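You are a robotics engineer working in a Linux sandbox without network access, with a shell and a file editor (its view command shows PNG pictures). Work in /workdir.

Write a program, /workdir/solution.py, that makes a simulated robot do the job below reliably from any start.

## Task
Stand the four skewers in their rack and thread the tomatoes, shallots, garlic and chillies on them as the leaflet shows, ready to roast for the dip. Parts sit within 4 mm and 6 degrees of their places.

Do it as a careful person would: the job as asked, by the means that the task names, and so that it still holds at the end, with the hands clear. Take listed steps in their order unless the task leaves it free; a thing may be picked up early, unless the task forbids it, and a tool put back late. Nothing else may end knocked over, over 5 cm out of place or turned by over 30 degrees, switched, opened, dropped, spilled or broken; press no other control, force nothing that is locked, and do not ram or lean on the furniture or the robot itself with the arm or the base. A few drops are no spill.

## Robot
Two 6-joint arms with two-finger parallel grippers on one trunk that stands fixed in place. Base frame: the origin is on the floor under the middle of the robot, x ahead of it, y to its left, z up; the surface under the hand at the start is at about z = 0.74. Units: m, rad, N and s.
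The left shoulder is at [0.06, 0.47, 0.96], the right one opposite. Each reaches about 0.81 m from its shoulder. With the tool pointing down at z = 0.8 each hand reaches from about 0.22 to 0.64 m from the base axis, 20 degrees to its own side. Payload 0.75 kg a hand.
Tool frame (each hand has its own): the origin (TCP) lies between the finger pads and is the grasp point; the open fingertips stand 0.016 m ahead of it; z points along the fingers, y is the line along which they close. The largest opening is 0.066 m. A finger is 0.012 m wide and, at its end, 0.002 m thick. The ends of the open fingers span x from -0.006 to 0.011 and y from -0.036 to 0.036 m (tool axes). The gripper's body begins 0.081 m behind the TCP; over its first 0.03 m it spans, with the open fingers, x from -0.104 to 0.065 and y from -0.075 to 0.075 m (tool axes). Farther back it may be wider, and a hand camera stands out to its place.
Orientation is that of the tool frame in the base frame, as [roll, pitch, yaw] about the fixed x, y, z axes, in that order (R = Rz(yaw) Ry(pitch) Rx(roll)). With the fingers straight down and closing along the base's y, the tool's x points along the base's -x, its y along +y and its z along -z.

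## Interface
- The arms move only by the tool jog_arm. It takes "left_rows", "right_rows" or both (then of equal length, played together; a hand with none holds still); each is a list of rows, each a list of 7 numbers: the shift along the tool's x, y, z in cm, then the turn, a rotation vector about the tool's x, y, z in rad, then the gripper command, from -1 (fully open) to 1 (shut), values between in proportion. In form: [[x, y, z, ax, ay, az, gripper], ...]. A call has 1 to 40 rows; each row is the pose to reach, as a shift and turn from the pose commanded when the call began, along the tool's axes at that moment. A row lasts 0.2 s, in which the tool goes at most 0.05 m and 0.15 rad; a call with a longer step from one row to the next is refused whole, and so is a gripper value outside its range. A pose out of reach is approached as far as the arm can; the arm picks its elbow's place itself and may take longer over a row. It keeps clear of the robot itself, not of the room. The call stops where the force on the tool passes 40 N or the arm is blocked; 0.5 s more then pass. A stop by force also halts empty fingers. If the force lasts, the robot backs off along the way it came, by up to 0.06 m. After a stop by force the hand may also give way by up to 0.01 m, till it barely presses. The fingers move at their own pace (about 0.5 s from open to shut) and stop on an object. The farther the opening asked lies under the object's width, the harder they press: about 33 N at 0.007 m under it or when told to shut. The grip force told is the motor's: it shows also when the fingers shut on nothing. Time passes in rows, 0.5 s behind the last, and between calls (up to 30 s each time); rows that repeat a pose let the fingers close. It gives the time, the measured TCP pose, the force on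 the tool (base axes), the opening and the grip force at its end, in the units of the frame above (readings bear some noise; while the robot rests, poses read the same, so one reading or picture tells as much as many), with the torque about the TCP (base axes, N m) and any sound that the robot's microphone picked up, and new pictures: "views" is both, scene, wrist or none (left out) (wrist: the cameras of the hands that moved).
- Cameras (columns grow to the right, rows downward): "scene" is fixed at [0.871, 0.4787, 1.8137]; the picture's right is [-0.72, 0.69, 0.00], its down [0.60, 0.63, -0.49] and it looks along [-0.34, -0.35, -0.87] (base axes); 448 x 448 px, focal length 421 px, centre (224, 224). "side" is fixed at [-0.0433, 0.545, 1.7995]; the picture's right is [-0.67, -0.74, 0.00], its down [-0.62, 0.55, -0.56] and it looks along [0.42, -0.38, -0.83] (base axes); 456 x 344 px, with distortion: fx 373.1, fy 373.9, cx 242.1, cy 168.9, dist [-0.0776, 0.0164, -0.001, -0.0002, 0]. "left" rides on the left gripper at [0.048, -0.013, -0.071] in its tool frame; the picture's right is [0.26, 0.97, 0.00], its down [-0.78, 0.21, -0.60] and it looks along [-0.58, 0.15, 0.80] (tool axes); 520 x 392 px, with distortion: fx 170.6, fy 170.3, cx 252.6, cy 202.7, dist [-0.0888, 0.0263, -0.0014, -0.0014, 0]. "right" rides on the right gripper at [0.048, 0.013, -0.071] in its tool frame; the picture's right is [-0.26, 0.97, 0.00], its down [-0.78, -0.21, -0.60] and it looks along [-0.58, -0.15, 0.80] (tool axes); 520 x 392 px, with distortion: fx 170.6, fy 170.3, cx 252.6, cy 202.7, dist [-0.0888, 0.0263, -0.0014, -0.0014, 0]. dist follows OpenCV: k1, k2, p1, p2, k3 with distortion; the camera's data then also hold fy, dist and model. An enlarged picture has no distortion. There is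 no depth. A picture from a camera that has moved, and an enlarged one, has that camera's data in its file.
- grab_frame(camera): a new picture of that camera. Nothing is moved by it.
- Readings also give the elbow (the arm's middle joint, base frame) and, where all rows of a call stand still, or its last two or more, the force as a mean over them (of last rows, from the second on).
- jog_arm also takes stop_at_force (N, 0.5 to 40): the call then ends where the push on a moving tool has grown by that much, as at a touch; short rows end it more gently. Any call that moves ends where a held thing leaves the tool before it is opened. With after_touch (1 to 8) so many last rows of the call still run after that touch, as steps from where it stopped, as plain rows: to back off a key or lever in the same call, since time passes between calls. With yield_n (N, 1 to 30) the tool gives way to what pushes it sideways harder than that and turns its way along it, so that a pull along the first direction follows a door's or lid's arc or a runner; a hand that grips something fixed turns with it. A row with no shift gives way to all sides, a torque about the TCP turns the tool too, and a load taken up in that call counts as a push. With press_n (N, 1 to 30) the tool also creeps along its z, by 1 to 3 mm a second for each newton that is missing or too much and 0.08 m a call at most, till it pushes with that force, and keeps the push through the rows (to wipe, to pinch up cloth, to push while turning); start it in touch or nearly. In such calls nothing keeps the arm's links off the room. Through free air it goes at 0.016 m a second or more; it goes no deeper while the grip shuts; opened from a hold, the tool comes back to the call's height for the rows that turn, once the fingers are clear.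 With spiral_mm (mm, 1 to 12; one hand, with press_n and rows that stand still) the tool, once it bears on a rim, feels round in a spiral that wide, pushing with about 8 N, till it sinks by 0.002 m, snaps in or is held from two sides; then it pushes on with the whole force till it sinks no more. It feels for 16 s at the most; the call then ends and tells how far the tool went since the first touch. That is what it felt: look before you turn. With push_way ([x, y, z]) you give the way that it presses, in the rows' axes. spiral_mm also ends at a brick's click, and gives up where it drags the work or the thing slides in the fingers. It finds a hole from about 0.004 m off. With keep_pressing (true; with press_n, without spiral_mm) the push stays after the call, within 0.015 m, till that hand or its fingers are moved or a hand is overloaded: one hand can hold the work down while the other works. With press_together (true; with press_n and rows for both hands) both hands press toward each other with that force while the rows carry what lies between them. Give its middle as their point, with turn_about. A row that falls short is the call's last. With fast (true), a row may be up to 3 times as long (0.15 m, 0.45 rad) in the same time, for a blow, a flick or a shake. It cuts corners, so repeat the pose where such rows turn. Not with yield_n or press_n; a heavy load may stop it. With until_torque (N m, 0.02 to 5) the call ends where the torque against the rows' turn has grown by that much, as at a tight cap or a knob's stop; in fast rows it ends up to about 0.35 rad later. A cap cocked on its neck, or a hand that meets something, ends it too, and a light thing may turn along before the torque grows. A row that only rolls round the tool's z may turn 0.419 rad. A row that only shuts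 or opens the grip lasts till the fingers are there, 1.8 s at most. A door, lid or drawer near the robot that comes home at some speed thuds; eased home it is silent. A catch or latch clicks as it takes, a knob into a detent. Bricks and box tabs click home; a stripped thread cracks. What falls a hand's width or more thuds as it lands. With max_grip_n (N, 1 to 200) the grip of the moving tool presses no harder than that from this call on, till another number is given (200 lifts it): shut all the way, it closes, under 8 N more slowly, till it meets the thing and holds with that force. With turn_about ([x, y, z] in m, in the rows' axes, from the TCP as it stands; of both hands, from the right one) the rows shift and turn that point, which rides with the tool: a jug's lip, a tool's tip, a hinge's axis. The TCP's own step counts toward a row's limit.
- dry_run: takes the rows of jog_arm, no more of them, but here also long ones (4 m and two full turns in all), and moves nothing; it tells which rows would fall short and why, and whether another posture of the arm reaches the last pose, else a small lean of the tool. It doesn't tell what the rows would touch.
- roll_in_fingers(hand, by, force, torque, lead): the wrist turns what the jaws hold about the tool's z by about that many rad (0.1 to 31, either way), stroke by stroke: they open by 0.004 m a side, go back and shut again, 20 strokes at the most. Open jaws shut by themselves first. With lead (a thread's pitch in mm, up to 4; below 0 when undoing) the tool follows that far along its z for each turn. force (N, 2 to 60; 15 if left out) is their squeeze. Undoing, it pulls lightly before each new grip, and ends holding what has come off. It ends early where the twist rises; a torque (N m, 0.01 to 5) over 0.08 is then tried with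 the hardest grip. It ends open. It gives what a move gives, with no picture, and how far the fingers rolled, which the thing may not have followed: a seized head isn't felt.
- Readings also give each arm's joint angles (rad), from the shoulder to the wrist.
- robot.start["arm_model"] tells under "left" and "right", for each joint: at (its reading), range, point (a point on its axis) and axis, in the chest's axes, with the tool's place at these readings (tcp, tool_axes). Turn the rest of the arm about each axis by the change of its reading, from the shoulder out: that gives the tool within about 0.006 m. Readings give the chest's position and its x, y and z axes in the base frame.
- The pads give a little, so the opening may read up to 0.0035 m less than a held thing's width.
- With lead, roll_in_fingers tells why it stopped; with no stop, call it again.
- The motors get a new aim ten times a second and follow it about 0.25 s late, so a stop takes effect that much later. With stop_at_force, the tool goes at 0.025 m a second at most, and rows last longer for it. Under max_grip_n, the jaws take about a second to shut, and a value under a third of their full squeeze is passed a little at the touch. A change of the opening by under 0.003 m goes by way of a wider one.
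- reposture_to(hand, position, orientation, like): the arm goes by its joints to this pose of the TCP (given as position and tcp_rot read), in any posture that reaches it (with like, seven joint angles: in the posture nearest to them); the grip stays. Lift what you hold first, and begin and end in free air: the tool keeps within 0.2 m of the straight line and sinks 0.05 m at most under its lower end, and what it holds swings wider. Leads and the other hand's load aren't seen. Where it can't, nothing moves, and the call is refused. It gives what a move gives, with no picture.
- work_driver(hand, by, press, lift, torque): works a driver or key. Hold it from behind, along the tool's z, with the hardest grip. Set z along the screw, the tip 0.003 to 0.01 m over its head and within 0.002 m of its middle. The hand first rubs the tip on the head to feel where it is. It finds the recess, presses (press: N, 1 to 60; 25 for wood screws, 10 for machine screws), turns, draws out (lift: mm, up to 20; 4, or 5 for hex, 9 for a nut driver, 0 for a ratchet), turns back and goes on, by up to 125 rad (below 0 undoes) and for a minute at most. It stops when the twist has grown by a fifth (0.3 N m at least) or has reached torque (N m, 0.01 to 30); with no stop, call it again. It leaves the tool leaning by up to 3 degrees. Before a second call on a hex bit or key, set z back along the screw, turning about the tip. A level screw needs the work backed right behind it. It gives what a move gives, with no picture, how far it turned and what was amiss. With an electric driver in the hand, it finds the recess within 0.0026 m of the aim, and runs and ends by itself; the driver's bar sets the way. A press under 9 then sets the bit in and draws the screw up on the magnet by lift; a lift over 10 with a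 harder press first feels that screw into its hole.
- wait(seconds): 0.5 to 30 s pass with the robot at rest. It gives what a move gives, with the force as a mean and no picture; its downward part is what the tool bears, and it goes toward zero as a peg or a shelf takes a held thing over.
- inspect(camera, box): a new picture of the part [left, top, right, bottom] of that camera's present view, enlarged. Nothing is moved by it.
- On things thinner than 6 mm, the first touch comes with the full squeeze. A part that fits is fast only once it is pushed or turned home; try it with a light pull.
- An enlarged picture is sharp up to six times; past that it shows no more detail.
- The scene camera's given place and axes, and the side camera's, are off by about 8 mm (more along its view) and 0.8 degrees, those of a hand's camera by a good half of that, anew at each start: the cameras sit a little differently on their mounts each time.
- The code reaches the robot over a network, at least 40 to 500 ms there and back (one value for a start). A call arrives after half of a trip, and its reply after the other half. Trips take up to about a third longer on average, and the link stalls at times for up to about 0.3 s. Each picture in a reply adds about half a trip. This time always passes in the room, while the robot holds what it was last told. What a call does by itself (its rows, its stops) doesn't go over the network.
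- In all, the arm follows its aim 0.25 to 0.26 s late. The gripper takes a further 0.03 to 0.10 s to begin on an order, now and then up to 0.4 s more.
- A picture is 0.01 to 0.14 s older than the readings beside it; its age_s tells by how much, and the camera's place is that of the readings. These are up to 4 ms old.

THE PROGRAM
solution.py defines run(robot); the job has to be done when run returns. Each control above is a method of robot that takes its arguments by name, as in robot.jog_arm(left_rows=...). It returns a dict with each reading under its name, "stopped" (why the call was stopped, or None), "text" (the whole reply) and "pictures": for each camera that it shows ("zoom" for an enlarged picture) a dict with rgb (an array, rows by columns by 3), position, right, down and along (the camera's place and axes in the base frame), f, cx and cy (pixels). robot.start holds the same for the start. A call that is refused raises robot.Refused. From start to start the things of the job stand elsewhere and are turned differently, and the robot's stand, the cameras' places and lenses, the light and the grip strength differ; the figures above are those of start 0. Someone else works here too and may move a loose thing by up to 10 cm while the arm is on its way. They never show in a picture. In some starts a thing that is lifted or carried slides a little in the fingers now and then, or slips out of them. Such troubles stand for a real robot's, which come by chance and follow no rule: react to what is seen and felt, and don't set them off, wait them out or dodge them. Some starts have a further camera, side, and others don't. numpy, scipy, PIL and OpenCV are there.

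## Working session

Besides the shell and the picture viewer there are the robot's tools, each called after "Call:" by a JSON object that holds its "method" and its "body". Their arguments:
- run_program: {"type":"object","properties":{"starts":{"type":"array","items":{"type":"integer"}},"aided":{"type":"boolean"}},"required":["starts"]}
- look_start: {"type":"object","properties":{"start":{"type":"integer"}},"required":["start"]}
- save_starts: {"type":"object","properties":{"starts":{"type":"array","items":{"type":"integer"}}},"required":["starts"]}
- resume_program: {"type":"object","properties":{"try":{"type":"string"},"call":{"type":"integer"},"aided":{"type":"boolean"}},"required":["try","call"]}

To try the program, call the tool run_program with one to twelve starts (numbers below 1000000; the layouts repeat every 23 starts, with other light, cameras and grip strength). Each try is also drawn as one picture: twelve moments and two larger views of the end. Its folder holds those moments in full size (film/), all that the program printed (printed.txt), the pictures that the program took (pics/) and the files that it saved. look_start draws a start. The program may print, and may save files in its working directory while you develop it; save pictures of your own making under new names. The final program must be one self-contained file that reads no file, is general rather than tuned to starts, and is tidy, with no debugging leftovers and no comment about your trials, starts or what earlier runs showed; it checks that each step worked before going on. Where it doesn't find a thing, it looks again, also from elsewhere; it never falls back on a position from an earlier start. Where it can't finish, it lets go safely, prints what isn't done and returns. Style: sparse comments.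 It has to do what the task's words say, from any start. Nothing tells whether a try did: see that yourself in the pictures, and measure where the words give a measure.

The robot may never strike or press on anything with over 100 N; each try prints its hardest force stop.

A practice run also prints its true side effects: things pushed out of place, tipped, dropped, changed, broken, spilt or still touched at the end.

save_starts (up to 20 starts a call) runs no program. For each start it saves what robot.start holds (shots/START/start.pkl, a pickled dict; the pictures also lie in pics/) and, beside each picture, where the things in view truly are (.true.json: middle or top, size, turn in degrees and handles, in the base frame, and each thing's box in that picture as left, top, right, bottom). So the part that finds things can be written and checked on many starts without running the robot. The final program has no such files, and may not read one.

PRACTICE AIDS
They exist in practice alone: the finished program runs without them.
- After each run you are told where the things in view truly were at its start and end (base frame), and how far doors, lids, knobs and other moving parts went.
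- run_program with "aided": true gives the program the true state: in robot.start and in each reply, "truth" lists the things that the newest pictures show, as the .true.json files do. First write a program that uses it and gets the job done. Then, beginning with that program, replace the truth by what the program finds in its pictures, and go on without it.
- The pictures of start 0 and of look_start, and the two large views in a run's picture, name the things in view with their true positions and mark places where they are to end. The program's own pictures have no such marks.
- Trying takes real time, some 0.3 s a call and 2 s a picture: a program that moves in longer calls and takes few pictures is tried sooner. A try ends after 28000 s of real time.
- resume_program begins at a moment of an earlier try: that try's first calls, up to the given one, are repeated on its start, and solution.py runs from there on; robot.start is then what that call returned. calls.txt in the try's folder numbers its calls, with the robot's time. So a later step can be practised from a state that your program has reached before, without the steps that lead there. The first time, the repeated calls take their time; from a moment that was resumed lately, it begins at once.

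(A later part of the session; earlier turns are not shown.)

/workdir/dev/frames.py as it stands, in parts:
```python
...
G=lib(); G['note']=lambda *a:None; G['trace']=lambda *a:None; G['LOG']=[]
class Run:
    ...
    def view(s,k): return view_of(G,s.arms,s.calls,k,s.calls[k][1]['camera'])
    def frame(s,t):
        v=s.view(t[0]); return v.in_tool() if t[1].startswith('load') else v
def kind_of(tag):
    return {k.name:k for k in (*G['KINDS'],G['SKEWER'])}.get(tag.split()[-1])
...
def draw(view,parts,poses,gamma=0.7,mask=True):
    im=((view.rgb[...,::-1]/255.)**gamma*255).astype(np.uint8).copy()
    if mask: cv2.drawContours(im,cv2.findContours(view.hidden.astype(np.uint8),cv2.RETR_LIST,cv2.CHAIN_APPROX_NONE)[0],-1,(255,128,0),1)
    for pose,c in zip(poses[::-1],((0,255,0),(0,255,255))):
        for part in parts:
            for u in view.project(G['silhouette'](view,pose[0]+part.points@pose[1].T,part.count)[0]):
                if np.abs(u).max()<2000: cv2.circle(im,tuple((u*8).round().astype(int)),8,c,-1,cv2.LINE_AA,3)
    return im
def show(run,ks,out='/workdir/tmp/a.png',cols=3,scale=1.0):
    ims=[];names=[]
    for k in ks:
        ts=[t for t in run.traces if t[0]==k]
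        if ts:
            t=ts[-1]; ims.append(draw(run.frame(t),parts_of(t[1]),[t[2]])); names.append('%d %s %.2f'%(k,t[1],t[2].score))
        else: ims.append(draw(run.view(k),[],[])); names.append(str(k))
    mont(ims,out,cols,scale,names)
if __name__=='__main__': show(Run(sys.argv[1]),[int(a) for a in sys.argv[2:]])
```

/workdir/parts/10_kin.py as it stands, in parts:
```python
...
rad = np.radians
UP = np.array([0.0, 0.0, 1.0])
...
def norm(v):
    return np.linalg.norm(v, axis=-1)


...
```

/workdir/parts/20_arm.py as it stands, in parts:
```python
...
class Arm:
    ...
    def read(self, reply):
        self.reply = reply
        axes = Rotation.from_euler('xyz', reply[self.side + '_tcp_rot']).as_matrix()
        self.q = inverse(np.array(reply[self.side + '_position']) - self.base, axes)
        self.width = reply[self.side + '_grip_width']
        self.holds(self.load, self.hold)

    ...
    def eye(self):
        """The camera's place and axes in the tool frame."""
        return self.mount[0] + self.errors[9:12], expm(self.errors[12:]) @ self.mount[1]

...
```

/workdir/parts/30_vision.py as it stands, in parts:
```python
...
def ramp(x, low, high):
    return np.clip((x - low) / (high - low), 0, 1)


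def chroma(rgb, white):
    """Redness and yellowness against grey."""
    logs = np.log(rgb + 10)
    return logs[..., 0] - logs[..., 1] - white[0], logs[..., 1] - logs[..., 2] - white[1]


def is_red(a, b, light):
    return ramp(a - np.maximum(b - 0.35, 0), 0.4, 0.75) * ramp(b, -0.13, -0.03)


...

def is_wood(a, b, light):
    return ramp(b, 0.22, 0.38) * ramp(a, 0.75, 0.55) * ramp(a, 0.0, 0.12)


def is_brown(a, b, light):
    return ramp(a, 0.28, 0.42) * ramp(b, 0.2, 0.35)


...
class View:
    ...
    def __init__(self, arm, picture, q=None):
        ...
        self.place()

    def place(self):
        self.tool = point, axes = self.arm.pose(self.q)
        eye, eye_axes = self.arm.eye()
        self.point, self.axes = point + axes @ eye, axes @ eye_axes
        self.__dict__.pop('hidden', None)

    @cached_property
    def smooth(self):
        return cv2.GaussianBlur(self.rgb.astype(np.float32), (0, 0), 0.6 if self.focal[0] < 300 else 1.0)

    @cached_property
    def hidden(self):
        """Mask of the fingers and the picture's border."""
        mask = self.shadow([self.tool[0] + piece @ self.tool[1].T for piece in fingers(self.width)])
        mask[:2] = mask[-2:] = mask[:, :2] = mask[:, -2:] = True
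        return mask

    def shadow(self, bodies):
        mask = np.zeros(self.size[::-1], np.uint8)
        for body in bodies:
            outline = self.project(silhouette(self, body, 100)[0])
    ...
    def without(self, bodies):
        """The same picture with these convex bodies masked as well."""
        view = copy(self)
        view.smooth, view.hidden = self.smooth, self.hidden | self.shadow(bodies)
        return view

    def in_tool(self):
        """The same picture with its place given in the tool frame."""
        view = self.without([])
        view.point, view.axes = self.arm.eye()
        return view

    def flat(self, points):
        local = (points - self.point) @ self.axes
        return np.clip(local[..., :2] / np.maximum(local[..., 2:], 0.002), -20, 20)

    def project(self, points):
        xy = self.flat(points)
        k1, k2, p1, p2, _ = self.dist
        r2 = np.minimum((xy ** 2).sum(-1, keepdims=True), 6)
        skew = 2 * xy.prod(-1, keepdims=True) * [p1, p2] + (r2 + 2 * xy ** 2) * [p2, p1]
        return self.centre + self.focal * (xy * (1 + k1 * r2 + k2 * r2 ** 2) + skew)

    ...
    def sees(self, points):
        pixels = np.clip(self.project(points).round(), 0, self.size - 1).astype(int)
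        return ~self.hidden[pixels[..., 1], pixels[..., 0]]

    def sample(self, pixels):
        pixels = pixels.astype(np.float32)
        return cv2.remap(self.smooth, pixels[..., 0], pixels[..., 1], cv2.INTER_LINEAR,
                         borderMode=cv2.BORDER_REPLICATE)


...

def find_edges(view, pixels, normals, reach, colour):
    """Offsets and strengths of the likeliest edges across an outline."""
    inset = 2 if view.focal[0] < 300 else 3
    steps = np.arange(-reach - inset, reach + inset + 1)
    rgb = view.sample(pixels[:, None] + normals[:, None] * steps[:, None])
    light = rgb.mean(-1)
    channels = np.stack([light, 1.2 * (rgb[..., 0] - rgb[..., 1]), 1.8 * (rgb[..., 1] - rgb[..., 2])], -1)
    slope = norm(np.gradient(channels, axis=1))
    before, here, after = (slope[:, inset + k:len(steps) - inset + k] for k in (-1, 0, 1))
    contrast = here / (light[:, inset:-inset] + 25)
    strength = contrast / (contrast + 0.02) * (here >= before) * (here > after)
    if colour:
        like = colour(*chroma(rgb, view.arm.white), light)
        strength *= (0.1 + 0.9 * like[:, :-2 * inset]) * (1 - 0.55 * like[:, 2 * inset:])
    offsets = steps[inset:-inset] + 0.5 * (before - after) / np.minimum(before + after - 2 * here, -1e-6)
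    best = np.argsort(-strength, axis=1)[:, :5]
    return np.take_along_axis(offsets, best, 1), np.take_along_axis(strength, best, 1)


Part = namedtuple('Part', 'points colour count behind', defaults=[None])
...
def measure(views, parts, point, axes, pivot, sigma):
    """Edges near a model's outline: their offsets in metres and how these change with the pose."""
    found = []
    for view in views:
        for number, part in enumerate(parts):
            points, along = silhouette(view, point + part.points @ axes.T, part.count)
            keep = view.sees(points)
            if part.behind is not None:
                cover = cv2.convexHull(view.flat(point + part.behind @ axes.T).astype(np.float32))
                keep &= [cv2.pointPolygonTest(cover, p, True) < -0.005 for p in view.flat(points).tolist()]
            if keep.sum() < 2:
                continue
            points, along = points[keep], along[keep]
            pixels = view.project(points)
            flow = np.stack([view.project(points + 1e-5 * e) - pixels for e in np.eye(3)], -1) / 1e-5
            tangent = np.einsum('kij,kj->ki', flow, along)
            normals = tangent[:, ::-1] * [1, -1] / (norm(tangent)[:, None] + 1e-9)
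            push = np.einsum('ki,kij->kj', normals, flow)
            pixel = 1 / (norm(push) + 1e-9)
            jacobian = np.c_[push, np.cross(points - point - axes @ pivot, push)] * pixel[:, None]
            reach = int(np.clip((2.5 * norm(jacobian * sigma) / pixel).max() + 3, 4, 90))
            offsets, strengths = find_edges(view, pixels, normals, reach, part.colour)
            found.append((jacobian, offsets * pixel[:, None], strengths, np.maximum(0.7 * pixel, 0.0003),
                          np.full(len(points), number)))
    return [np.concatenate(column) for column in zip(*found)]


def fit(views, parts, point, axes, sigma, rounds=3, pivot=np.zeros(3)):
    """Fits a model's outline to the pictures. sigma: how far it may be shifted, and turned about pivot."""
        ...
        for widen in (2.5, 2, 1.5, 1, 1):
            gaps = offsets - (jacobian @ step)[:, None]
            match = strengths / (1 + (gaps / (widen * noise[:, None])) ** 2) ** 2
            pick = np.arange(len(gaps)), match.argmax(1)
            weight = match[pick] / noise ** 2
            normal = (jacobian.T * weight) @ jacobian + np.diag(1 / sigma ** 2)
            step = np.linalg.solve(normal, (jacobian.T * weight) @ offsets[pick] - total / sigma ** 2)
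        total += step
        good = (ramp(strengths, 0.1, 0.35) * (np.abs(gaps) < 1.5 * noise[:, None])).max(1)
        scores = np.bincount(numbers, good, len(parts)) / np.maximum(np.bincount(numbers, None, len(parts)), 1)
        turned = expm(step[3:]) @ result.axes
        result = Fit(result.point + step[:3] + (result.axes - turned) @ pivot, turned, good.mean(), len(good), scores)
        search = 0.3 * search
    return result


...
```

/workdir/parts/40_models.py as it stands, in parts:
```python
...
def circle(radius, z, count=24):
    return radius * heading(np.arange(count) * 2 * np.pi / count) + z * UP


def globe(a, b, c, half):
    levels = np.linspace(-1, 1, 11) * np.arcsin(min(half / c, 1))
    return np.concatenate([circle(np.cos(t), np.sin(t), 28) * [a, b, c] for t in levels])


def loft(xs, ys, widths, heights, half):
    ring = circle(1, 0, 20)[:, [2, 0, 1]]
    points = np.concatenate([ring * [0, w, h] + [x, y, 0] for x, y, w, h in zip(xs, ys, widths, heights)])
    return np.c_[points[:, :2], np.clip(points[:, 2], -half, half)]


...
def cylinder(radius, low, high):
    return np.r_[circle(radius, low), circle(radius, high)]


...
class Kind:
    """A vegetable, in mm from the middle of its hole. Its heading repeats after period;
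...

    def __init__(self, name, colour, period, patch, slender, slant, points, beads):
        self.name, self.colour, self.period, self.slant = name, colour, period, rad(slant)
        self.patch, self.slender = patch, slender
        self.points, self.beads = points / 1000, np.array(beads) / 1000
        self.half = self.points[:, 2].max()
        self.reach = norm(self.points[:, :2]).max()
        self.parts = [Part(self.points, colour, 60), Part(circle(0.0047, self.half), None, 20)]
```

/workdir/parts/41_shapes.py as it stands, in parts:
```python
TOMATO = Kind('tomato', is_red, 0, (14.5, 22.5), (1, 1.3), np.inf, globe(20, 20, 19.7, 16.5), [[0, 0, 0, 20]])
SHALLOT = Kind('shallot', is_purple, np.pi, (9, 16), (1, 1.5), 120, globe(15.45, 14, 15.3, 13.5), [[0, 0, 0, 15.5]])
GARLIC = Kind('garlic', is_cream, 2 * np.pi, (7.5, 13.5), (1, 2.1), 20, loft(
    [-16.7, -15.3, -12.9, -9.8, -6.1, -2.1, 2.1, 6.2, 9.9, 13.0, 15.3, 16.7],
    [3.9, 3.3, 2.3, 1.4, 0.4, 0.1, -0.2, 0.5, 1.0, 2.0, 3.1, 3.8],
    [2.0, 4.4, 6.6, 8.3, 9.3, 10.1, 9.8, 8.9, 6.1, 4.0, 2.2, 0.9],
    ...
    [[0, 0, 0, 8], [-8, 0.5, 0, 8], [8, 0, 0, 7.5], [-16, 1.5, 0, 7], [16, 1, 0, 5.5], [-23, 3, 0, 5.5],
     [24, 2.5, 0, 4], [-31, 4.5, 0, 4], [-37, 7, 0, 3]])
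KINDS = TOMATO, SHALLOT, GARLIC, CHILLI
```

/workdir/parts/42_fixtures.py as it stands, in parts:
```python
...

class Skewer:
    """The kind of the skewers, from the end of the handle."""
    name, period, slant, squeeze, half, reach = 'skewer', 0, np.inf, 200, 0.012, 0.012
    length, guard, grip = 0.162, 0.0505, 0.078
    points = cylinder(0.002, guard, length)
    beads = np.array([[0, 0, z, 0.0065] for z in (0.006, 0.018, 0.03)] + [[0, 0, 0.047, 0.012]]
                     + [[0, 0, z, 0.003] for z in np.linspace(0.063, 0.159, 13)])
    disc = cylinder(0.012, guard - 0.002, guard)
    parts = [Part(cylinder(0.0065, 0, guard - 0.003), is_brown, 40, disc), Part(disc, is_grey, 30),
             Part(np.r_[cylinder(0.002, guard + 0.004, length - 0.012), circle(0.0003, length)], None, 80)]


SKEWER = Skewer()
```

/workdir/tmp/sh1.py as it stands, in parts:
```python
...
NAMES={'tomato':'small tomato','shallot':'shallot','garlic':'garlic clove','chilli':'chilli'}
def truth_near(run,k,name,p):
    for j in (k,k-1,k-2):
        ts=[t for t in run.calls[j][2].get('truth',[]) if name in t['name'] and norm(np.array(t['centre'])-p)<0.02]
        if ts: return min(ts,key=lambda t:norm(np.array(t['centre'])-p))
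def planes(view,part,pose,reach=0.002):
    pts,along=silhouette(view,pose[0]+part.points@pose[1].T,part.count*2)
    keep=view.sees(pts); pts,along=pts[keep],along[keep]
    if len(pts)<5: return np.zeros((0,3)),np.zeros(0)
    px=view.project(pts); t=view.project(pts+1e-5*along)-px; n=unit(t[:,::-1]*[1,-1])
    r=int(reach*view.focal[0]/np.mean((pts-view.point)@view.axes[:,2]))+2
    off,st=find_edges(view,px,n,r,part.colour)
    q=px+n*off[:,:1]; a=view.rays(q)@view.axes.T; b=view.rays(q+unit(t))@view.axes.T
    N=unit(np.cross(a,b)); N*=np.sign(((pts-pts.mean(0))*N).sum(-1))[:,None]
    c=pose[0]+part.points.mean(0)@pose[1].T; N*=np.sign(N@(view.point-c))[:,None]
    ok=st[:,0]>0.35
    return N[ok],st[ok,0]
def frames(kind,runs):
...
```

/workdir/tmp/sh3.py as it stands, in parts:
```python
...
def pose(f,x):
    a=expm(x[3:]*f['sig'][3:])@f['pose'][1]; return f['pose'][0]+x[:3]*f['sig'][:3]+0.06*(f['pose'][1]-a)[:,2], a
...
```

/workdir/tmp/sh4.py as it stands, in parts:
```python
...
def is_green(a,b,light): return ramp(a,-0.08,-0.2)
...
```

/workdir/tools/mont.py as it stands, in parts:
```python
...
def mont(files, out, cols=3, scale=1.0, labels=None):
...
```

View /workdir/tmp/a.png

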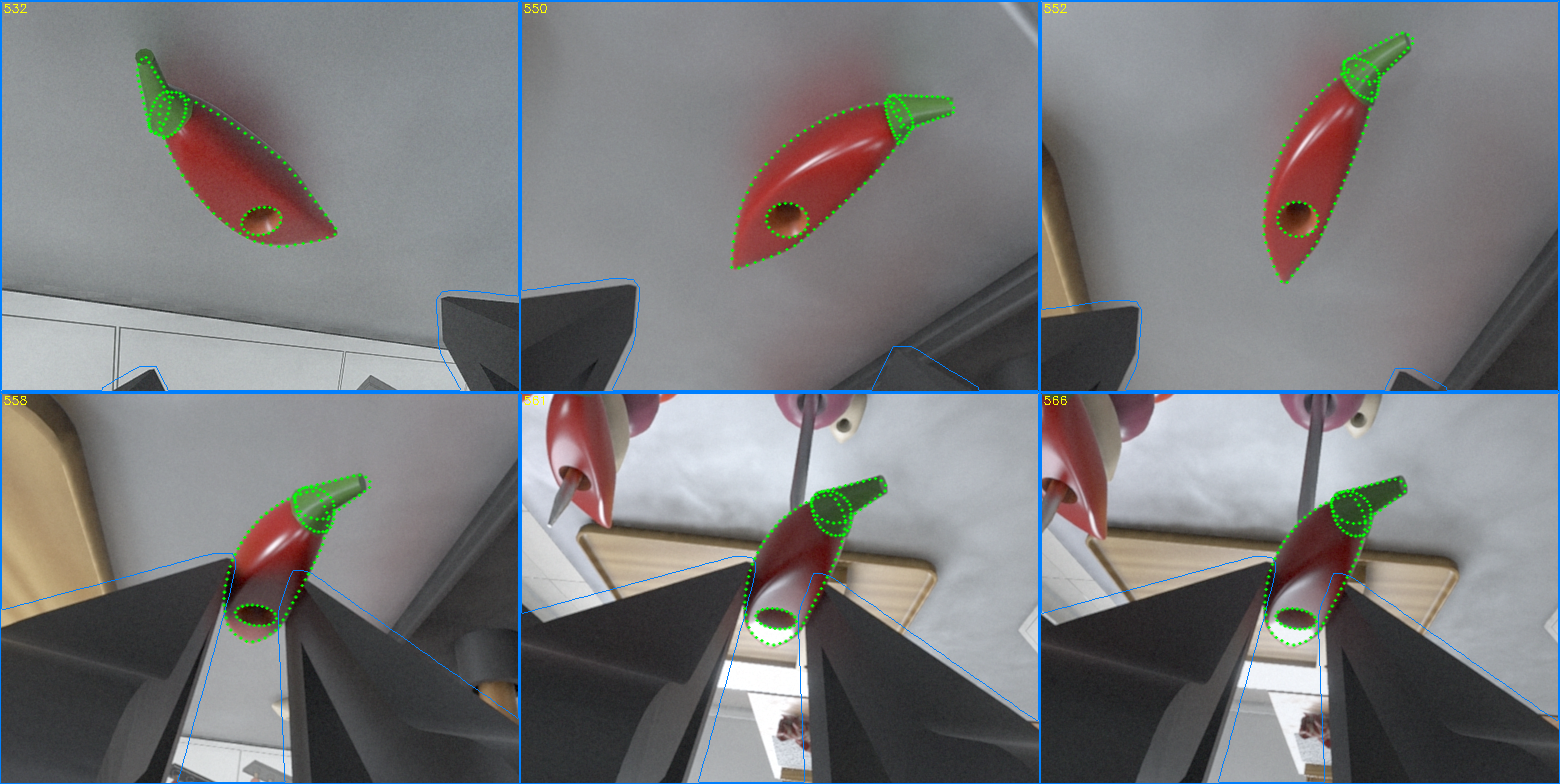

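```bash
cd /workdir && python - <<'E'
import re
def sub(f,a,b):
    s=open(f).read(); assert a in s,(f,a); open(f,'w').write(s.replace(a,b))
sub('parts/30_vision.py','def is_wood(','''def is_green(a, b, light):
    return ramp(a, -0.05, -0.15)


def is_wood(''')
sub('parts/40_models.py','''def globe(a, b, c, half):
    levels = np.linspace(-1, 1, 11) * np.arcsin(min(half / c, 1))
    return np.concatenate([circle(np.cos(t), np.sin(t), 28) * [a, b, c] for t in levels])
''','''def globe(radii, heights, oval=1.0):
    return np.concatenate([circle(r, side * z, 28) for r, z in zip(radii, heights) for side in (1, -1)]) * [oval, 1 / oval, 1]
''')
s=open('parts/40_models.py').read()
s=s[:s.index('    def __init__(self, name, colour')]+'''    def __init__(self, name, colour, period, patch, slender, slant, points, beads, stem=None, soft=0.0):
        self.name, self.colour, self.period, self.slant = name, colour, period, rad(slant)
        self.patch, self.slender, self.soft = patch, slender, soft
        self.points, self.beads = points / 1000, np.array(beads) / 1000
        self.half = self.points[:, 2].max()
        self.reach = norm(self.points[:, :2]).max()
        self.parts = [Part(self.points, colour, 60), Part(circle(0.0048, self.half - 0.0003), None, 20)]
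        if stem is not None:
            self.parts[0] = self.parts[0]._replace(behind=stem / 1000)
            self.parts.append(Part(stem / 1000, is_green, 20, self.points))

    def held(self, hold):
        """Its parts as they look when the fingers squeeze it."""
        squash = np.eye(3) + self.soft * (0.5 * np.outer(UP, UP) - np.outer(hold.axes[1], hold.axes[1]))
        return [part._replace(points=part.points @ squash) for part in self.parts]


'''
open('parts/40_models.py','w').write(s)
s=open('parts/41_shapes.py').read()
s='''TOMATO = Kind('tomato', is_red, 0, (14.5, 22.5), (1, 1.3), np.inf, globe(
    [20, 19.7, 18.5, 16.6, 13.5, 9.1], [1, 3.9, 7.6, 11.1, 14.1, 16.5]), [[0, 0, 0, 20]], soft=0.07)
SHALLOT = Kind('shallot', is_purple, np.pi, (9, 16), (1, 1.5), 120, globe(
    [14.7, 14.4, 13.4, 11.7, 9.45, 6.4], [0.5, 3.2, 6.25, 9.05, 11.5, 13.5], 1.05), [[0, 0, 0, 15.5]], soft=0.02)
'''+s[s.index('GARLIC'):]
s=s.replace("[-31, 4.5, 0, 4], [-37, 7, 0, 3]])","[-29, 5, 0, 4], [-34, 8, 0, 3]], loft([-26, -35.6], [3.8, 9], [4, 1.6], [4.6, 1.7], 8))")
open('parts/41_shapes.py','w').write(s)
s=open('parts/42_fixtures.py').read()
s=s[:s.index('class Skewer')]+'''class Skewer:
    """The kind of the skewers, from the end of the handle."""
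    name, period, slant, squeeze, half, reach = 'skewer', 0, np.inf, 200, 0.012, 0.012
    length, guard, grip = 0.162, 0.0503, 0.078
    points = cylinder(0.002, guard, length)
    beads = np.array([[0, 0, z, 0.007] for z in (0.007, 0.018, 0.03)] + [[0, 0, 0.047, 0.012]]
                     + [[0, 0, z, 0.003] for z in np.linspace(0.063, 0.159, 13)])
    disc = cylinder(0.0122, guard - 0.0025, guard)
    parts = [Part(cylinder(0.007, 0.0026, guard - 0.003), is_brown, 60, disc), Part(circle(0.0122, guard), is_grey, 30),
             Part(np.r_[cylinder(0.002, guard + 0.004, length - 0.0103), circle(0.0003, length)], None, 80)]

    def held(self, hold):
        return self.parts[:2]


SKEWER = Skewer()
'''
open('parts/42_fixtures.py','w').write(s)
E
cat > tmp/ev1.py <<'E'
import sys; sys.path.insert(0,'/workdir/tmp')
from sh1 import *
np.set_printoptions(precision=1,suppress=True,linewidth=200)
Pose=G['Pose']
for d in sys.argv[1:]:
    run=Run(d); hold=None; line=''
    for t in run.traces:
        if t[1].startswith('spot') and line: print(line); line=''; hold=None
        if not t[1].startswith('load'): continue
        kind=kind_of(t[1]); v=run.view(t[0]); hold=hold or t[3]
        sigma=[0.0015,0.0005,0.0015,0.01,0.07,1e-4] if kind is G['SKEWER'] else [0.0012,0.0007,0.0012,0.04,0.07,0.04]
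        r=fit([v.in_tool()],kind.held(hold),*hold,sigma,pivot=kind.grip*UP); hold=Pose(*r[:2])
        p,a=G['carry'](v.tool,hold); tr=truth_near(run,t[0],NAMES.get(kind.name,'skewer'),p+0.081*a[:,2]*(kind.grip>0))
        line=(line or '%s %d %s'%(d[4:],t[0],kind.name))+' | %.2f>%.2f tilt %.1f/%s'%(t[2].score,r.score,np.degrees(np.arccos(a[2,2])),tr and tr['tilt'])
E
python tmp/ev1.py 013_start0 013_start14 013_start3
```

```text
start0 83 skewer | 0.68>0.58 tilt 0.8/0 | 0.52>0.42 tilt 0.4/1
start0 104 skewer | 0.67>0.74 tilt 0.7/1 | 0.47>0.51 tilt 3.6/4
start0 129 skewer | 0.64>0.69 tilt 0.6/1 | 0.56>0.47 tilt 2.6/3
start0 149 skewer | 0.62>0.61 tilt 0.7/1 | 0.58>0.46 tilt 3.5/4
start0 171 tomato | 0.55>0.56 tilt 0.3/0 | 0.64>0.77 tilt 0.4/0 | 0.60>0.76 tilt 0.7/0
start0 195 tomato | 0.63>0.75 tilt 0.7/0 | 0.56>0.62 tilt 0.8/1 | 0.59>0.67 tilt 1.0/1
start0 218 tomato | 0.48>0.38 tilt 2.9/0 | 0.44>0.53 tilt 1.4/1 | 0.52>0.55 tilt 1.4/0
start0 244 tomato | 0.62>0.58 tilt 2.4/1 | 0.51>0.46 tilt 2.9/5 | 0.52>0.49 tilt 3.8/5
start0 267 shallot | 0.65>0.68 tilt 0.5/0 | 0.75>0.77 tilt 0.6/0 | 0.81>0.80 tilt 0.1/1
start0 291 shallot | 0.73>0.71 tilt 0.2/0 | 0.84>0.86 tilt 0.9/1 | 0.84>0.85 tilt 1.0/1
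start0 321 shallot | 0.62>0.61 tilt 0.8/1 | 0.55>0.55 tilt 0.1/2 | 0.61>0.58 tilt 1.4/1
start0 351 shallot | 0.68>0.65 tilt 4.9/0 | 0.54>0.62 tilt 1.7/2 | 0.71>0.70 tilt 1.9/2
start0 373 garlic | 0.98>1.00 tilt 1.5/None | 0.96>0.98 tilt 1.2/None | 0.98>0.98 tilt 0.7/None
start0 396 garlic | 0.90>0.90 tilt 0.2/0 | 0.94>0.94 tilt 0.6/1 | 0.98>1.00 tilt 0.6/1
start0 417 garlic | 0.97>0.97 tilt 1.2/0 | 1.00>1.00 tilt 1.1/0 | 0.97>0.98 tilt 1.4/0
start0 441 garlic | 0.90>0.80 tilt 0.7/0 | 0.87>0.86 tilt 0.6/1 | 0.87>0.78 tilt 1.1/3
start0 464 chilli | 0.78>0.78 tilt 0.4/None | 0.98>0.96 tilt 1.2/None | 0.96>0.97 tilt 0.8/None
start0 488 chilli | 0.72>0.77 tilt 0.8/None | 0.99>0.98 tilt 1.2/None | 0.99>0.98 tilt 1.3/None
start0 514 chilli | 0.87>0.84 tilt 1.6/None | 0.98>0.94 tilt 1.0/None | 1.00>0.96 tilt 0.6/None
start0 539 chilli | 0.38>0.38 tilt 1.0/None | 0.40>0.39 tilt 0.5/None
start14 68 chilli | 0.88>0.83 tilt 0.3/None | 0.78>0.77 tilt 0.3/None
start14 99 skewer | 0.56>0.71 tilt 0.6/1 | 0.39>0.26 tilt 0.5/0
start14 119 skewer | 0.62>0.71 tilt 0.6/1 | 0.36>0.35 tilt 2.9/3
start14 141 skewer | 0.60>0.67 tilt 0.5/1 | 0.41>0.33 tilt 2.8/3
start14 167 skewer | 0.49>0.49 tilt 0.6/1 | 0.33>0.25 tilt 2.5/1
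start14 188 tomato | 0.52>0.60 tilt 0.3/0 | 0.49>0.54 tilt 0.7/0 | 0.53>0.60 tilt 0.5/0
start14 211 tomato | 0.43>0.50 tilt 0.4/0 | 0.47>0.57 tilt 1.0/0 | 0.54>0.53 tilt 0.5/1
start14 234 tomato | 0.66>0.72 tilt 1.4/1 | 0.56>0.59 tilt 0.8/1 | 0.56>0.60 tilt 1.3/0
start14 261 tomato | 0.39>0.48 tilt 3.0/11 | 0.59>0.64 tilt 0.9/None | 0.56>0.64 tilt 1.0/None
start14 284 shallot | 0.71>0.70 tilt 0.9/1 | 0.81>0.78 tilt 0.8/1 | 0.58>0.62 tilt 2.1/78
start14 310 shallot | 0.51>0.54 tilt 1.8/0 | 0.74>0.73 tilt 1.1/1 | 0.76>0.75 tilt 0.6/1
start14 336 shallot | 0.54>0.51 tilt 3.1/0 | 0.52>0.55 tilt 3.1/0 | 0.57>0.56 tilt 3.6/0
start3 84 shallot | 0.91>0.89 tilt 1.0/1 | 0.58>0.60 tilt 0.6/0
start3 120 skewer | 0.65>0.62 tilt 1.4/1 | 0.38>0.24 tilt 3.5/2
start3 149 skewer | 0.61>0.70 tilt 1.1/1 | 0.42>0.34 tilt 3.4/4
start3 178 skewer | 0.73>0.67 tilt 1.4/1 | 0.46>0.36 tilt 0.7/1
start3 201 skewer | 0.57>0.52 tilt 1.3/1 | 0.52>0.38 tilt 3.3/4
start3 229 tomato | 0.50>0.55 tilt 0.8/0 | 0.47>0.57 tilt 0.5/1 | 0.47>0.59 tilt 0.9/1
start3 252 tomato | 0.59>0.70 tilt 5.6/6 | 0.42>0.45 tilt 0.7/1 | 0.44>0.47 tilt 1.6/1
start3 275 tomato | 0.49>0.53 tilt 1.0/1 | 0.54>0.47 tilt 1.0/1 | 0.47>0.42 tilt 1.3/1
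```

```bash
cd /workdir && cat >> dev/frames.py <<'E'
def why(view,parts,pose):
    """green: good edge; red: none near; blue: near but weak"""
    im=draw(view,[],[])
    for part in parts:
        pts,along=G['silhouette'](view,pose[0]+part.points@pose[1].T,part.count); keep=view.sees(pts)
        if part.behind is not None:
            cover=cv2.convexHull(view.flat(pose[0]+part.behind@pose[1].T).astype(np.float32))
            keep&=[cv2.pointPolygonTest(cover,p,True)<-0.005 for p in view.flat(pts).tolist()]
        e=G['measure']([view],[part],pose[0],pose[1],np.zeros(3),np.array([3e-4]*3+[0]*3))
        if not e: continue
        near=np.abs(e[1])<1.5*e[3][:,None]; st=(e[2]*near).max(1)
        for u,s in zip(view.project(pts[keep]),st):
            cv2.circle(im,tuple((u*8).round().astype(int)),14,(0,255,0) if s>0.3 else (255,100,0) if s>0.03 else (0,0,255),-1,cv2.LINE_AA,3)
    return im
E
python - <<'E'
s=open('/workdir/dev/frames.py').read()
l="if __name__=='__main__': show(Run(sys.argv[1]),[int(a) for a in sys.argv[2:]])\n"
open('/workdir/dev/frames.py','w').write(s.replace(l,'')+l)
E
cat > tmp/ev2.py <<'E'
import sys; sys.path.insert(0,'/workdir/tmp')
from sh1 import *
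ims=[];names=[]
for d,ks in (('013_start0',(107,218,247,324)),('013_start14',(102,188,293,336)),('013_start3',(255,))):
    run=Run(d)
    for t in run.traces:
        if t[0] in ks and t[1].startswith('load'):
            kind=kind_of(t[1]); v=run.frame(t); hold=G['Pose'](*t[2][:2])
            sigma=[0.0015,0.0005,0.0015,0.01,0.07,1e-4] if kind is G['SKEWER'] else [0.0012,0.0007,0.0012,0.04,0.07,0.04]
            r=fit([v],kind.held(hold),*hold,sigma,pivot=kind.grip*UP)
            ims.append(why(v,kind.held(hold),r)); names.append('%d %.2f %s'%(t[0],r.score,r.scores.round(2)))
mont(ims,'/workdir/tmp/a.png',3,1.0,names)
E
python tmp/ev2.py
```

```text
(no output)
```

View /workdir/tmp/a.png

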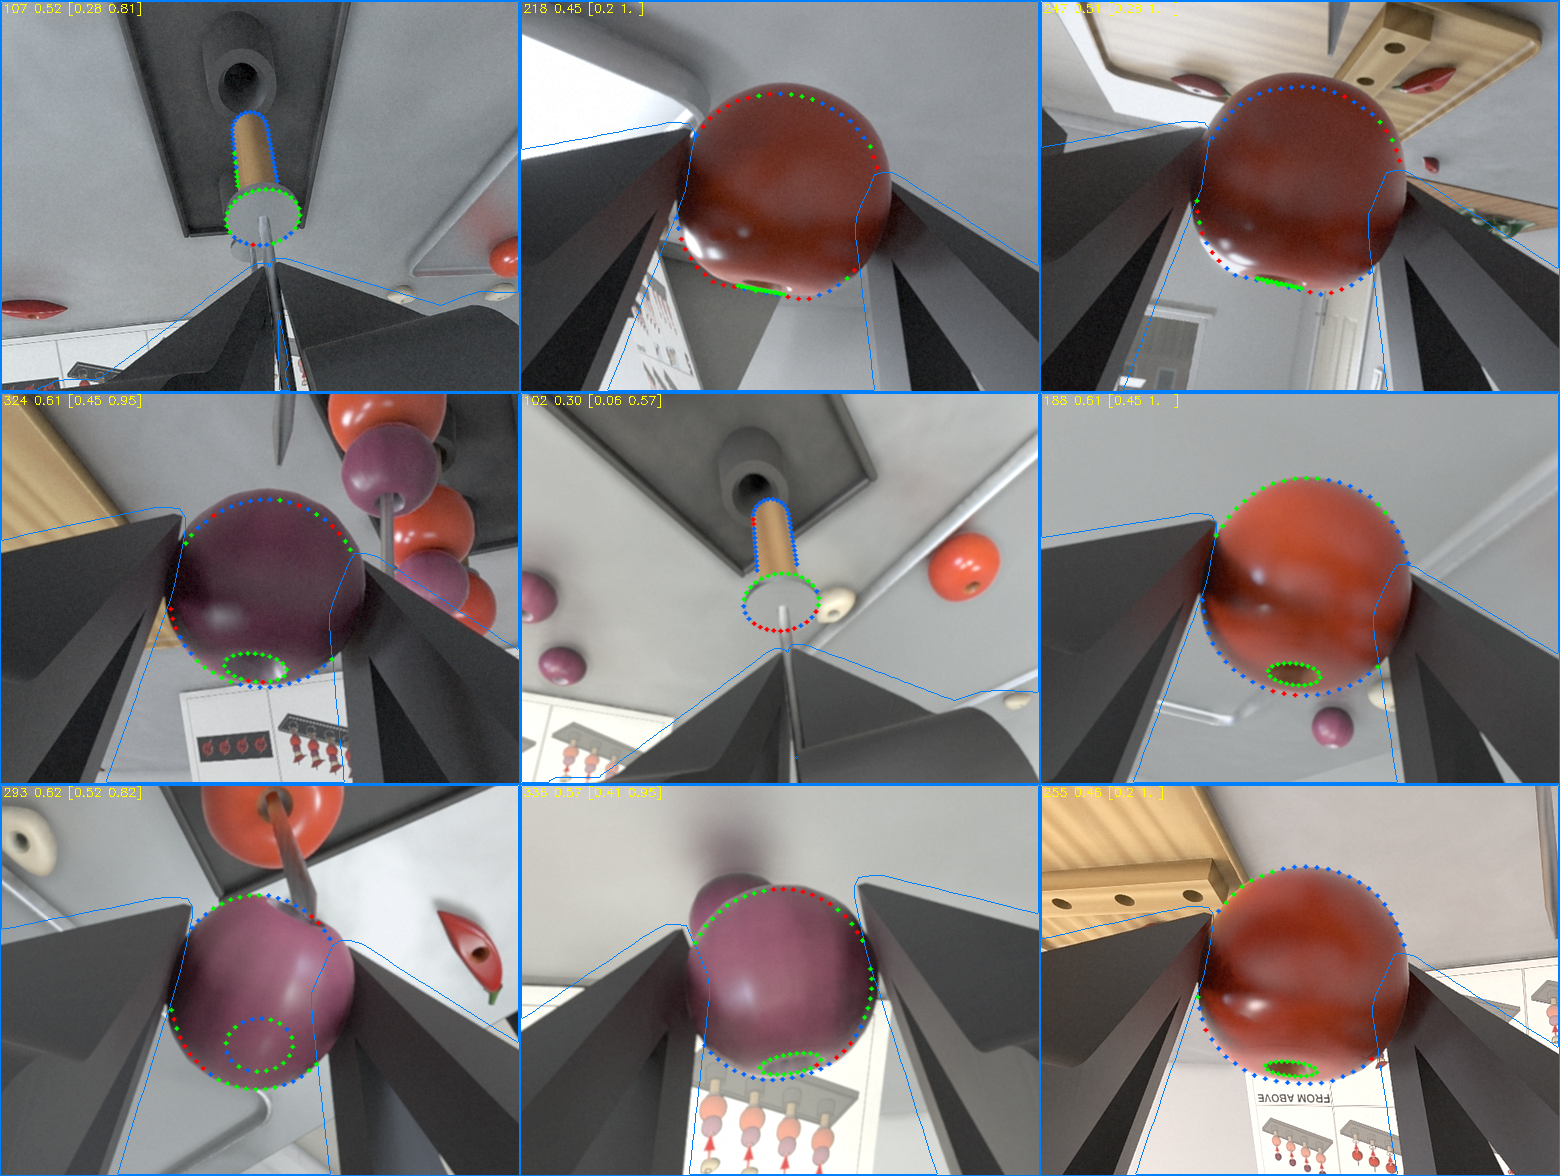

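```bash
cd /workdir && cat > dev/ed.py <<'E'
def sub(f,a,b,n=1):
    f='/workdir/parts/'+[x for x in __import__('os').listdir('/workdir/parts') if x.startswith(f)][0]
    s=open(f).read(); assert s.count(a)>=1,(f,a); open(f,'w').write(s.replace(a,b) if n==0 else s.replace(a,b,n))
def swap(f,start,end,b):
    f='/workdir/parts/'+[x for x in __import__('os').listdir('/workdir/parts') if x.startswith(f)][0]
    s=open(f).read(); i=s.index(start); j=s.index(end,i+1) if end else len(s); open(f,'w').write(s[:i]+b+s[j:])
E
python - <<'E'
import sys; sys.path.insert(0,'/workdir/dev')
from ed import *
sub('30','ramp(a, 0.28, 0.42) * ramp(b, 0.2, 0.35)','ramp(a, 0.1, 0.22) * ramp(b, 0.15, 0.3)')
sub('30','''    @cached_property
    def hidden''','''    @cached_property
    def grain(self):
        """The slope that noise alone gives."""
        return np.percentile(slopes(self.smooth[::4]), 40) + 0.05

    @cached_property
    def hidden''')
sub('30','view.smooth, view.hidden = self.smooth, self.hidden','view.smooth, view.grain, view.hidden = self.smooth, self.grain, self.hidden')
sub('30','def is_red(','''def slopes(rgb):
    """How fast light and colour change along the rows."""
    channels = rgb @ np.array([[1 / 3, 1.2, 0], [1 / 3, -1.2, 1.8], [1 / 3, 0, -1.8]], np.float32)
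    return norm(np.gradient(channels, axis=1))


def is_red(''')
swap('30','def find_edges','Part = ','''def find_edges(view, pixels, normals, reach, colour, rim):
    """Offsets and strengths of the likeliest edges across an outline; its colour may fade over rim pixels."""
    near, spread = (2, 1) if view.focal[0] < 300 else (3, 2)
    inset = near + rim
    steps = np.arange(-reach - inset, reach + inset + 1)
    across = pixels[:, None] + normals[:, None] * steps[:, None]
    rgb = np.mean([view.sample(across + k * normals[:, None, ::-1] * [1, -1]) for k in (-spread, 0, spread)], 0)

    def shifted(values, by):
        return values[:, inset + by:len(steps) - inset + by]

    light, slope = rgb.mean(-1), slopes(rgb)
    before, here, after = (shifted(slope, k) for k in (-1, 0, 1))
    contrast = here / (shifted(light, 0) + 25)
    strength = contrast / (contrast + 0.02) * ramp(here / view.grain, 1.2, 3) * (here >= before) * (here > after)
    if colour:
        like = colour(*chroma(rgb, view.arm.white), light)
        inside = np.max([shifted(like, -near - k) * (1 - 0.3 * k / (rim + 1)) for k in range(rim + 1)], 0)
        strength *= (0.25 + 0.75 * inside) * (1 - 0.5 * shifted(like, near))
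    offsets = steps[inset:-inset] + 0.5 * (before - after) / np.minimum(before + after - 2 * here, -1e-6)
    best = np.argsort(-strength, axis=1)[:, :5]
    return np.take_along_axis(offsets, best, 1), np.take_along_axis(strength, best, 1)


''')
sub('30','find_edges(view, pixels, normals, reach, part.colour)','find_edges(view, pixels, normals, reach, part.colour,\n                                            int(min(0.0025 / np.median(pixel), 14)))')
sub('30','ramp(strengths, 0.1, 0.35)','ramp(strengths, 0.08, 0.25)')
E
sed -i 's/find_edges(view,px,n,r,part.colour)/find_edges(view,px,n,r,part.colour,8)/' tmp/sh1.py; sed -i 's/s>0.3 else/s>0.2 else/' dev/frames.py
python tmp/ev1.py 013_start0 013_start14 013_start3 | sed 's/ tilt//g'; python tmp/ev2.py
```

```text
start0 83 skewer | 0.68>0.84 0.8/0 | 0.52>0.89 0.4/1
start0 104 skewer | 0.67>0.90 0.7/1 | 0.47>0.94 3.7/4
start0 129 skewer | 0.64>0.93 0.6/1 | 0.56>0.96 2.7/3
start0 149 skewer | 0.62>0.98 0.7/1 | 0.58>0.96 3.5/4
start0 171 tomato | 0.55>0.95 0.2/0 | 0.64>0.97 0.5/0 | 0.60>0.94 0.6/0
start0 195 tomato | 0.63>1.00 0.7/0 | 0.56>0.96 0.8/1 | 0.59>0.91 1.2/1
start0 218 tomato | 0.48>0.92 1.7/0 | 0.44>0.94 2.0/1 | 0.52>0.93 1.6/0
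start0 244 tomato | 0.62>0.98 2.0/1 | 0.51>0.90 5.2/5 | 0.52>0.90 4.8/5
start0 267 shallot | 0.65>1.00 0.5/0 | 0.75>1.00 0.5/0 | 0.81>0.99 0.4/1
start0 291 shallot | 0.73>1.00 0.4/0 | 0.84>0.98 0.8/1 | 0.84>0.98 0.8/1
start0 321 shallot | 0.62>0.94 0.7/1 | 0.55>0.95 2.1/2 | 0.61>1.00 0.8/1
start0 351 shallot | 0.68>1.00 0.5/0 | 0.54>0.90 1.7/2 | 0.71>0.91 1.6/2
start0 373 garlic | 0.98>0.95 1.4/None | 0.96>0.98 1.2/None | 0.98>0.97 0.7/None
start0 396 garlic | 0.90>0.98 0.3/0 | 0.94>0.95 0.5/1 | 0.98>0.98 0.6/1
start0 417 garlic | 0.97>0.95 1.2/0 | 1.00>1.00 1.1/0 | 0.97>0.99 1.4/0
start0 441 garlic | 0.90>0.93 0.7/0 | 0.87>0.94 0.6/1 | 0.87>0.90 1.2/3
start0 464 chilli | 0.78>0.95 0.4/None | 0.98>0.98 1.5/None | 0.96>0.98 1.1/None
start0 488 chilli | 0.72>0.98 0.9/None | 0.99>1.00 1.5/None | 0.99>0.99 1.5/None
start0 514 chilli | 0.87>0.92 2.4/None | 0.98>0.96 0.7/None | 1.00>0.98 0.6/None
start0 539 chilli | 0.38>0.64 0.6/None | 0.40>0.54 0.5/None
start14 68 chilli | 0.88>0.84 0.3/None | 0.78>0.89 0.5/None
start14 99 skewer | 0.56>0.86 0.6/1 | 0.39>0.86 0.4/0
start14 119 skewer | 0.62>0.98 0.4/1 | 0.36>0.89 2.9/3
start14 141 skewer | 0.60>0.92 0.3/1 | 0.41>0.95 2.9/3
start14 167 skewer | 0.49>0.96 0.6/1 | 0.33>0.91 0.9/1
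start14 188 tomato | 0.52>0.94 0.3/0 | 0.49>1.00 0.3/0 | 0.53>1.00 0.3/0
start14 211 tomato | 0.43>0.86 0.3/0 | 0.47>0.98 1.4/0 | 0.54>0.86 0.4/1
start14 234 tomato | 0.66>0.98 2.0/1 | 0.56>0.89 0.7/1 | 0.56>0.89 1.3/0
start14 261 tomato | 0.39>0.45 2.1/11 | 0.59>0.53 1.5/None | 0.56>0.51 2.7/None
start14 284 shallot | 0.71>1.00 0.9/1 | 0.81>1.00 0.9/1 | 0.58>0.71 0.3/78
start14 310 shallot | 0.51>0.99 0.5/0 | 0.74>1.00 0.9/1 | 0.76>1.00 0.7/1
start14 336 shallot | 0.54>0.94 2.8/0 | 0.52>0.92 3.1/0 | 0.57>0.90 3.5/0
start3 84 shallot | 0.91>0.98 1.4/1 | 0.58>1.00 0.4/0
start3 120 skewer | 0.65>0.87 1.4/1 | 0.38>0.81 3.7/2
start3 149 skewer | 0.61>0.97 1.1/1 | 0.42>0.93 3.5/4
start3 178 skewer | 0.73>0.90 1.3/1 | 0.46>0.97 0.8/1
start3 201 skewer | 0.57>0.95 1.2/1 | 0.52>0.96 3.3/4
start3 229 tomato | 0.50>1.00 0.7/0 | 0.47>0.97 0.6/1 | 0.47>0.98 0.8/1
start3 252 tomato | 0.59>1.00 5.9/6 | 0.42>1.00 0.8/1 | 0.44>1.00 1.8/1
start3 275 tomato | 0.49>0.86 1.0/1 | 0.54>0.87 1.3/1 | 0.47>0.87 1.6/1
```

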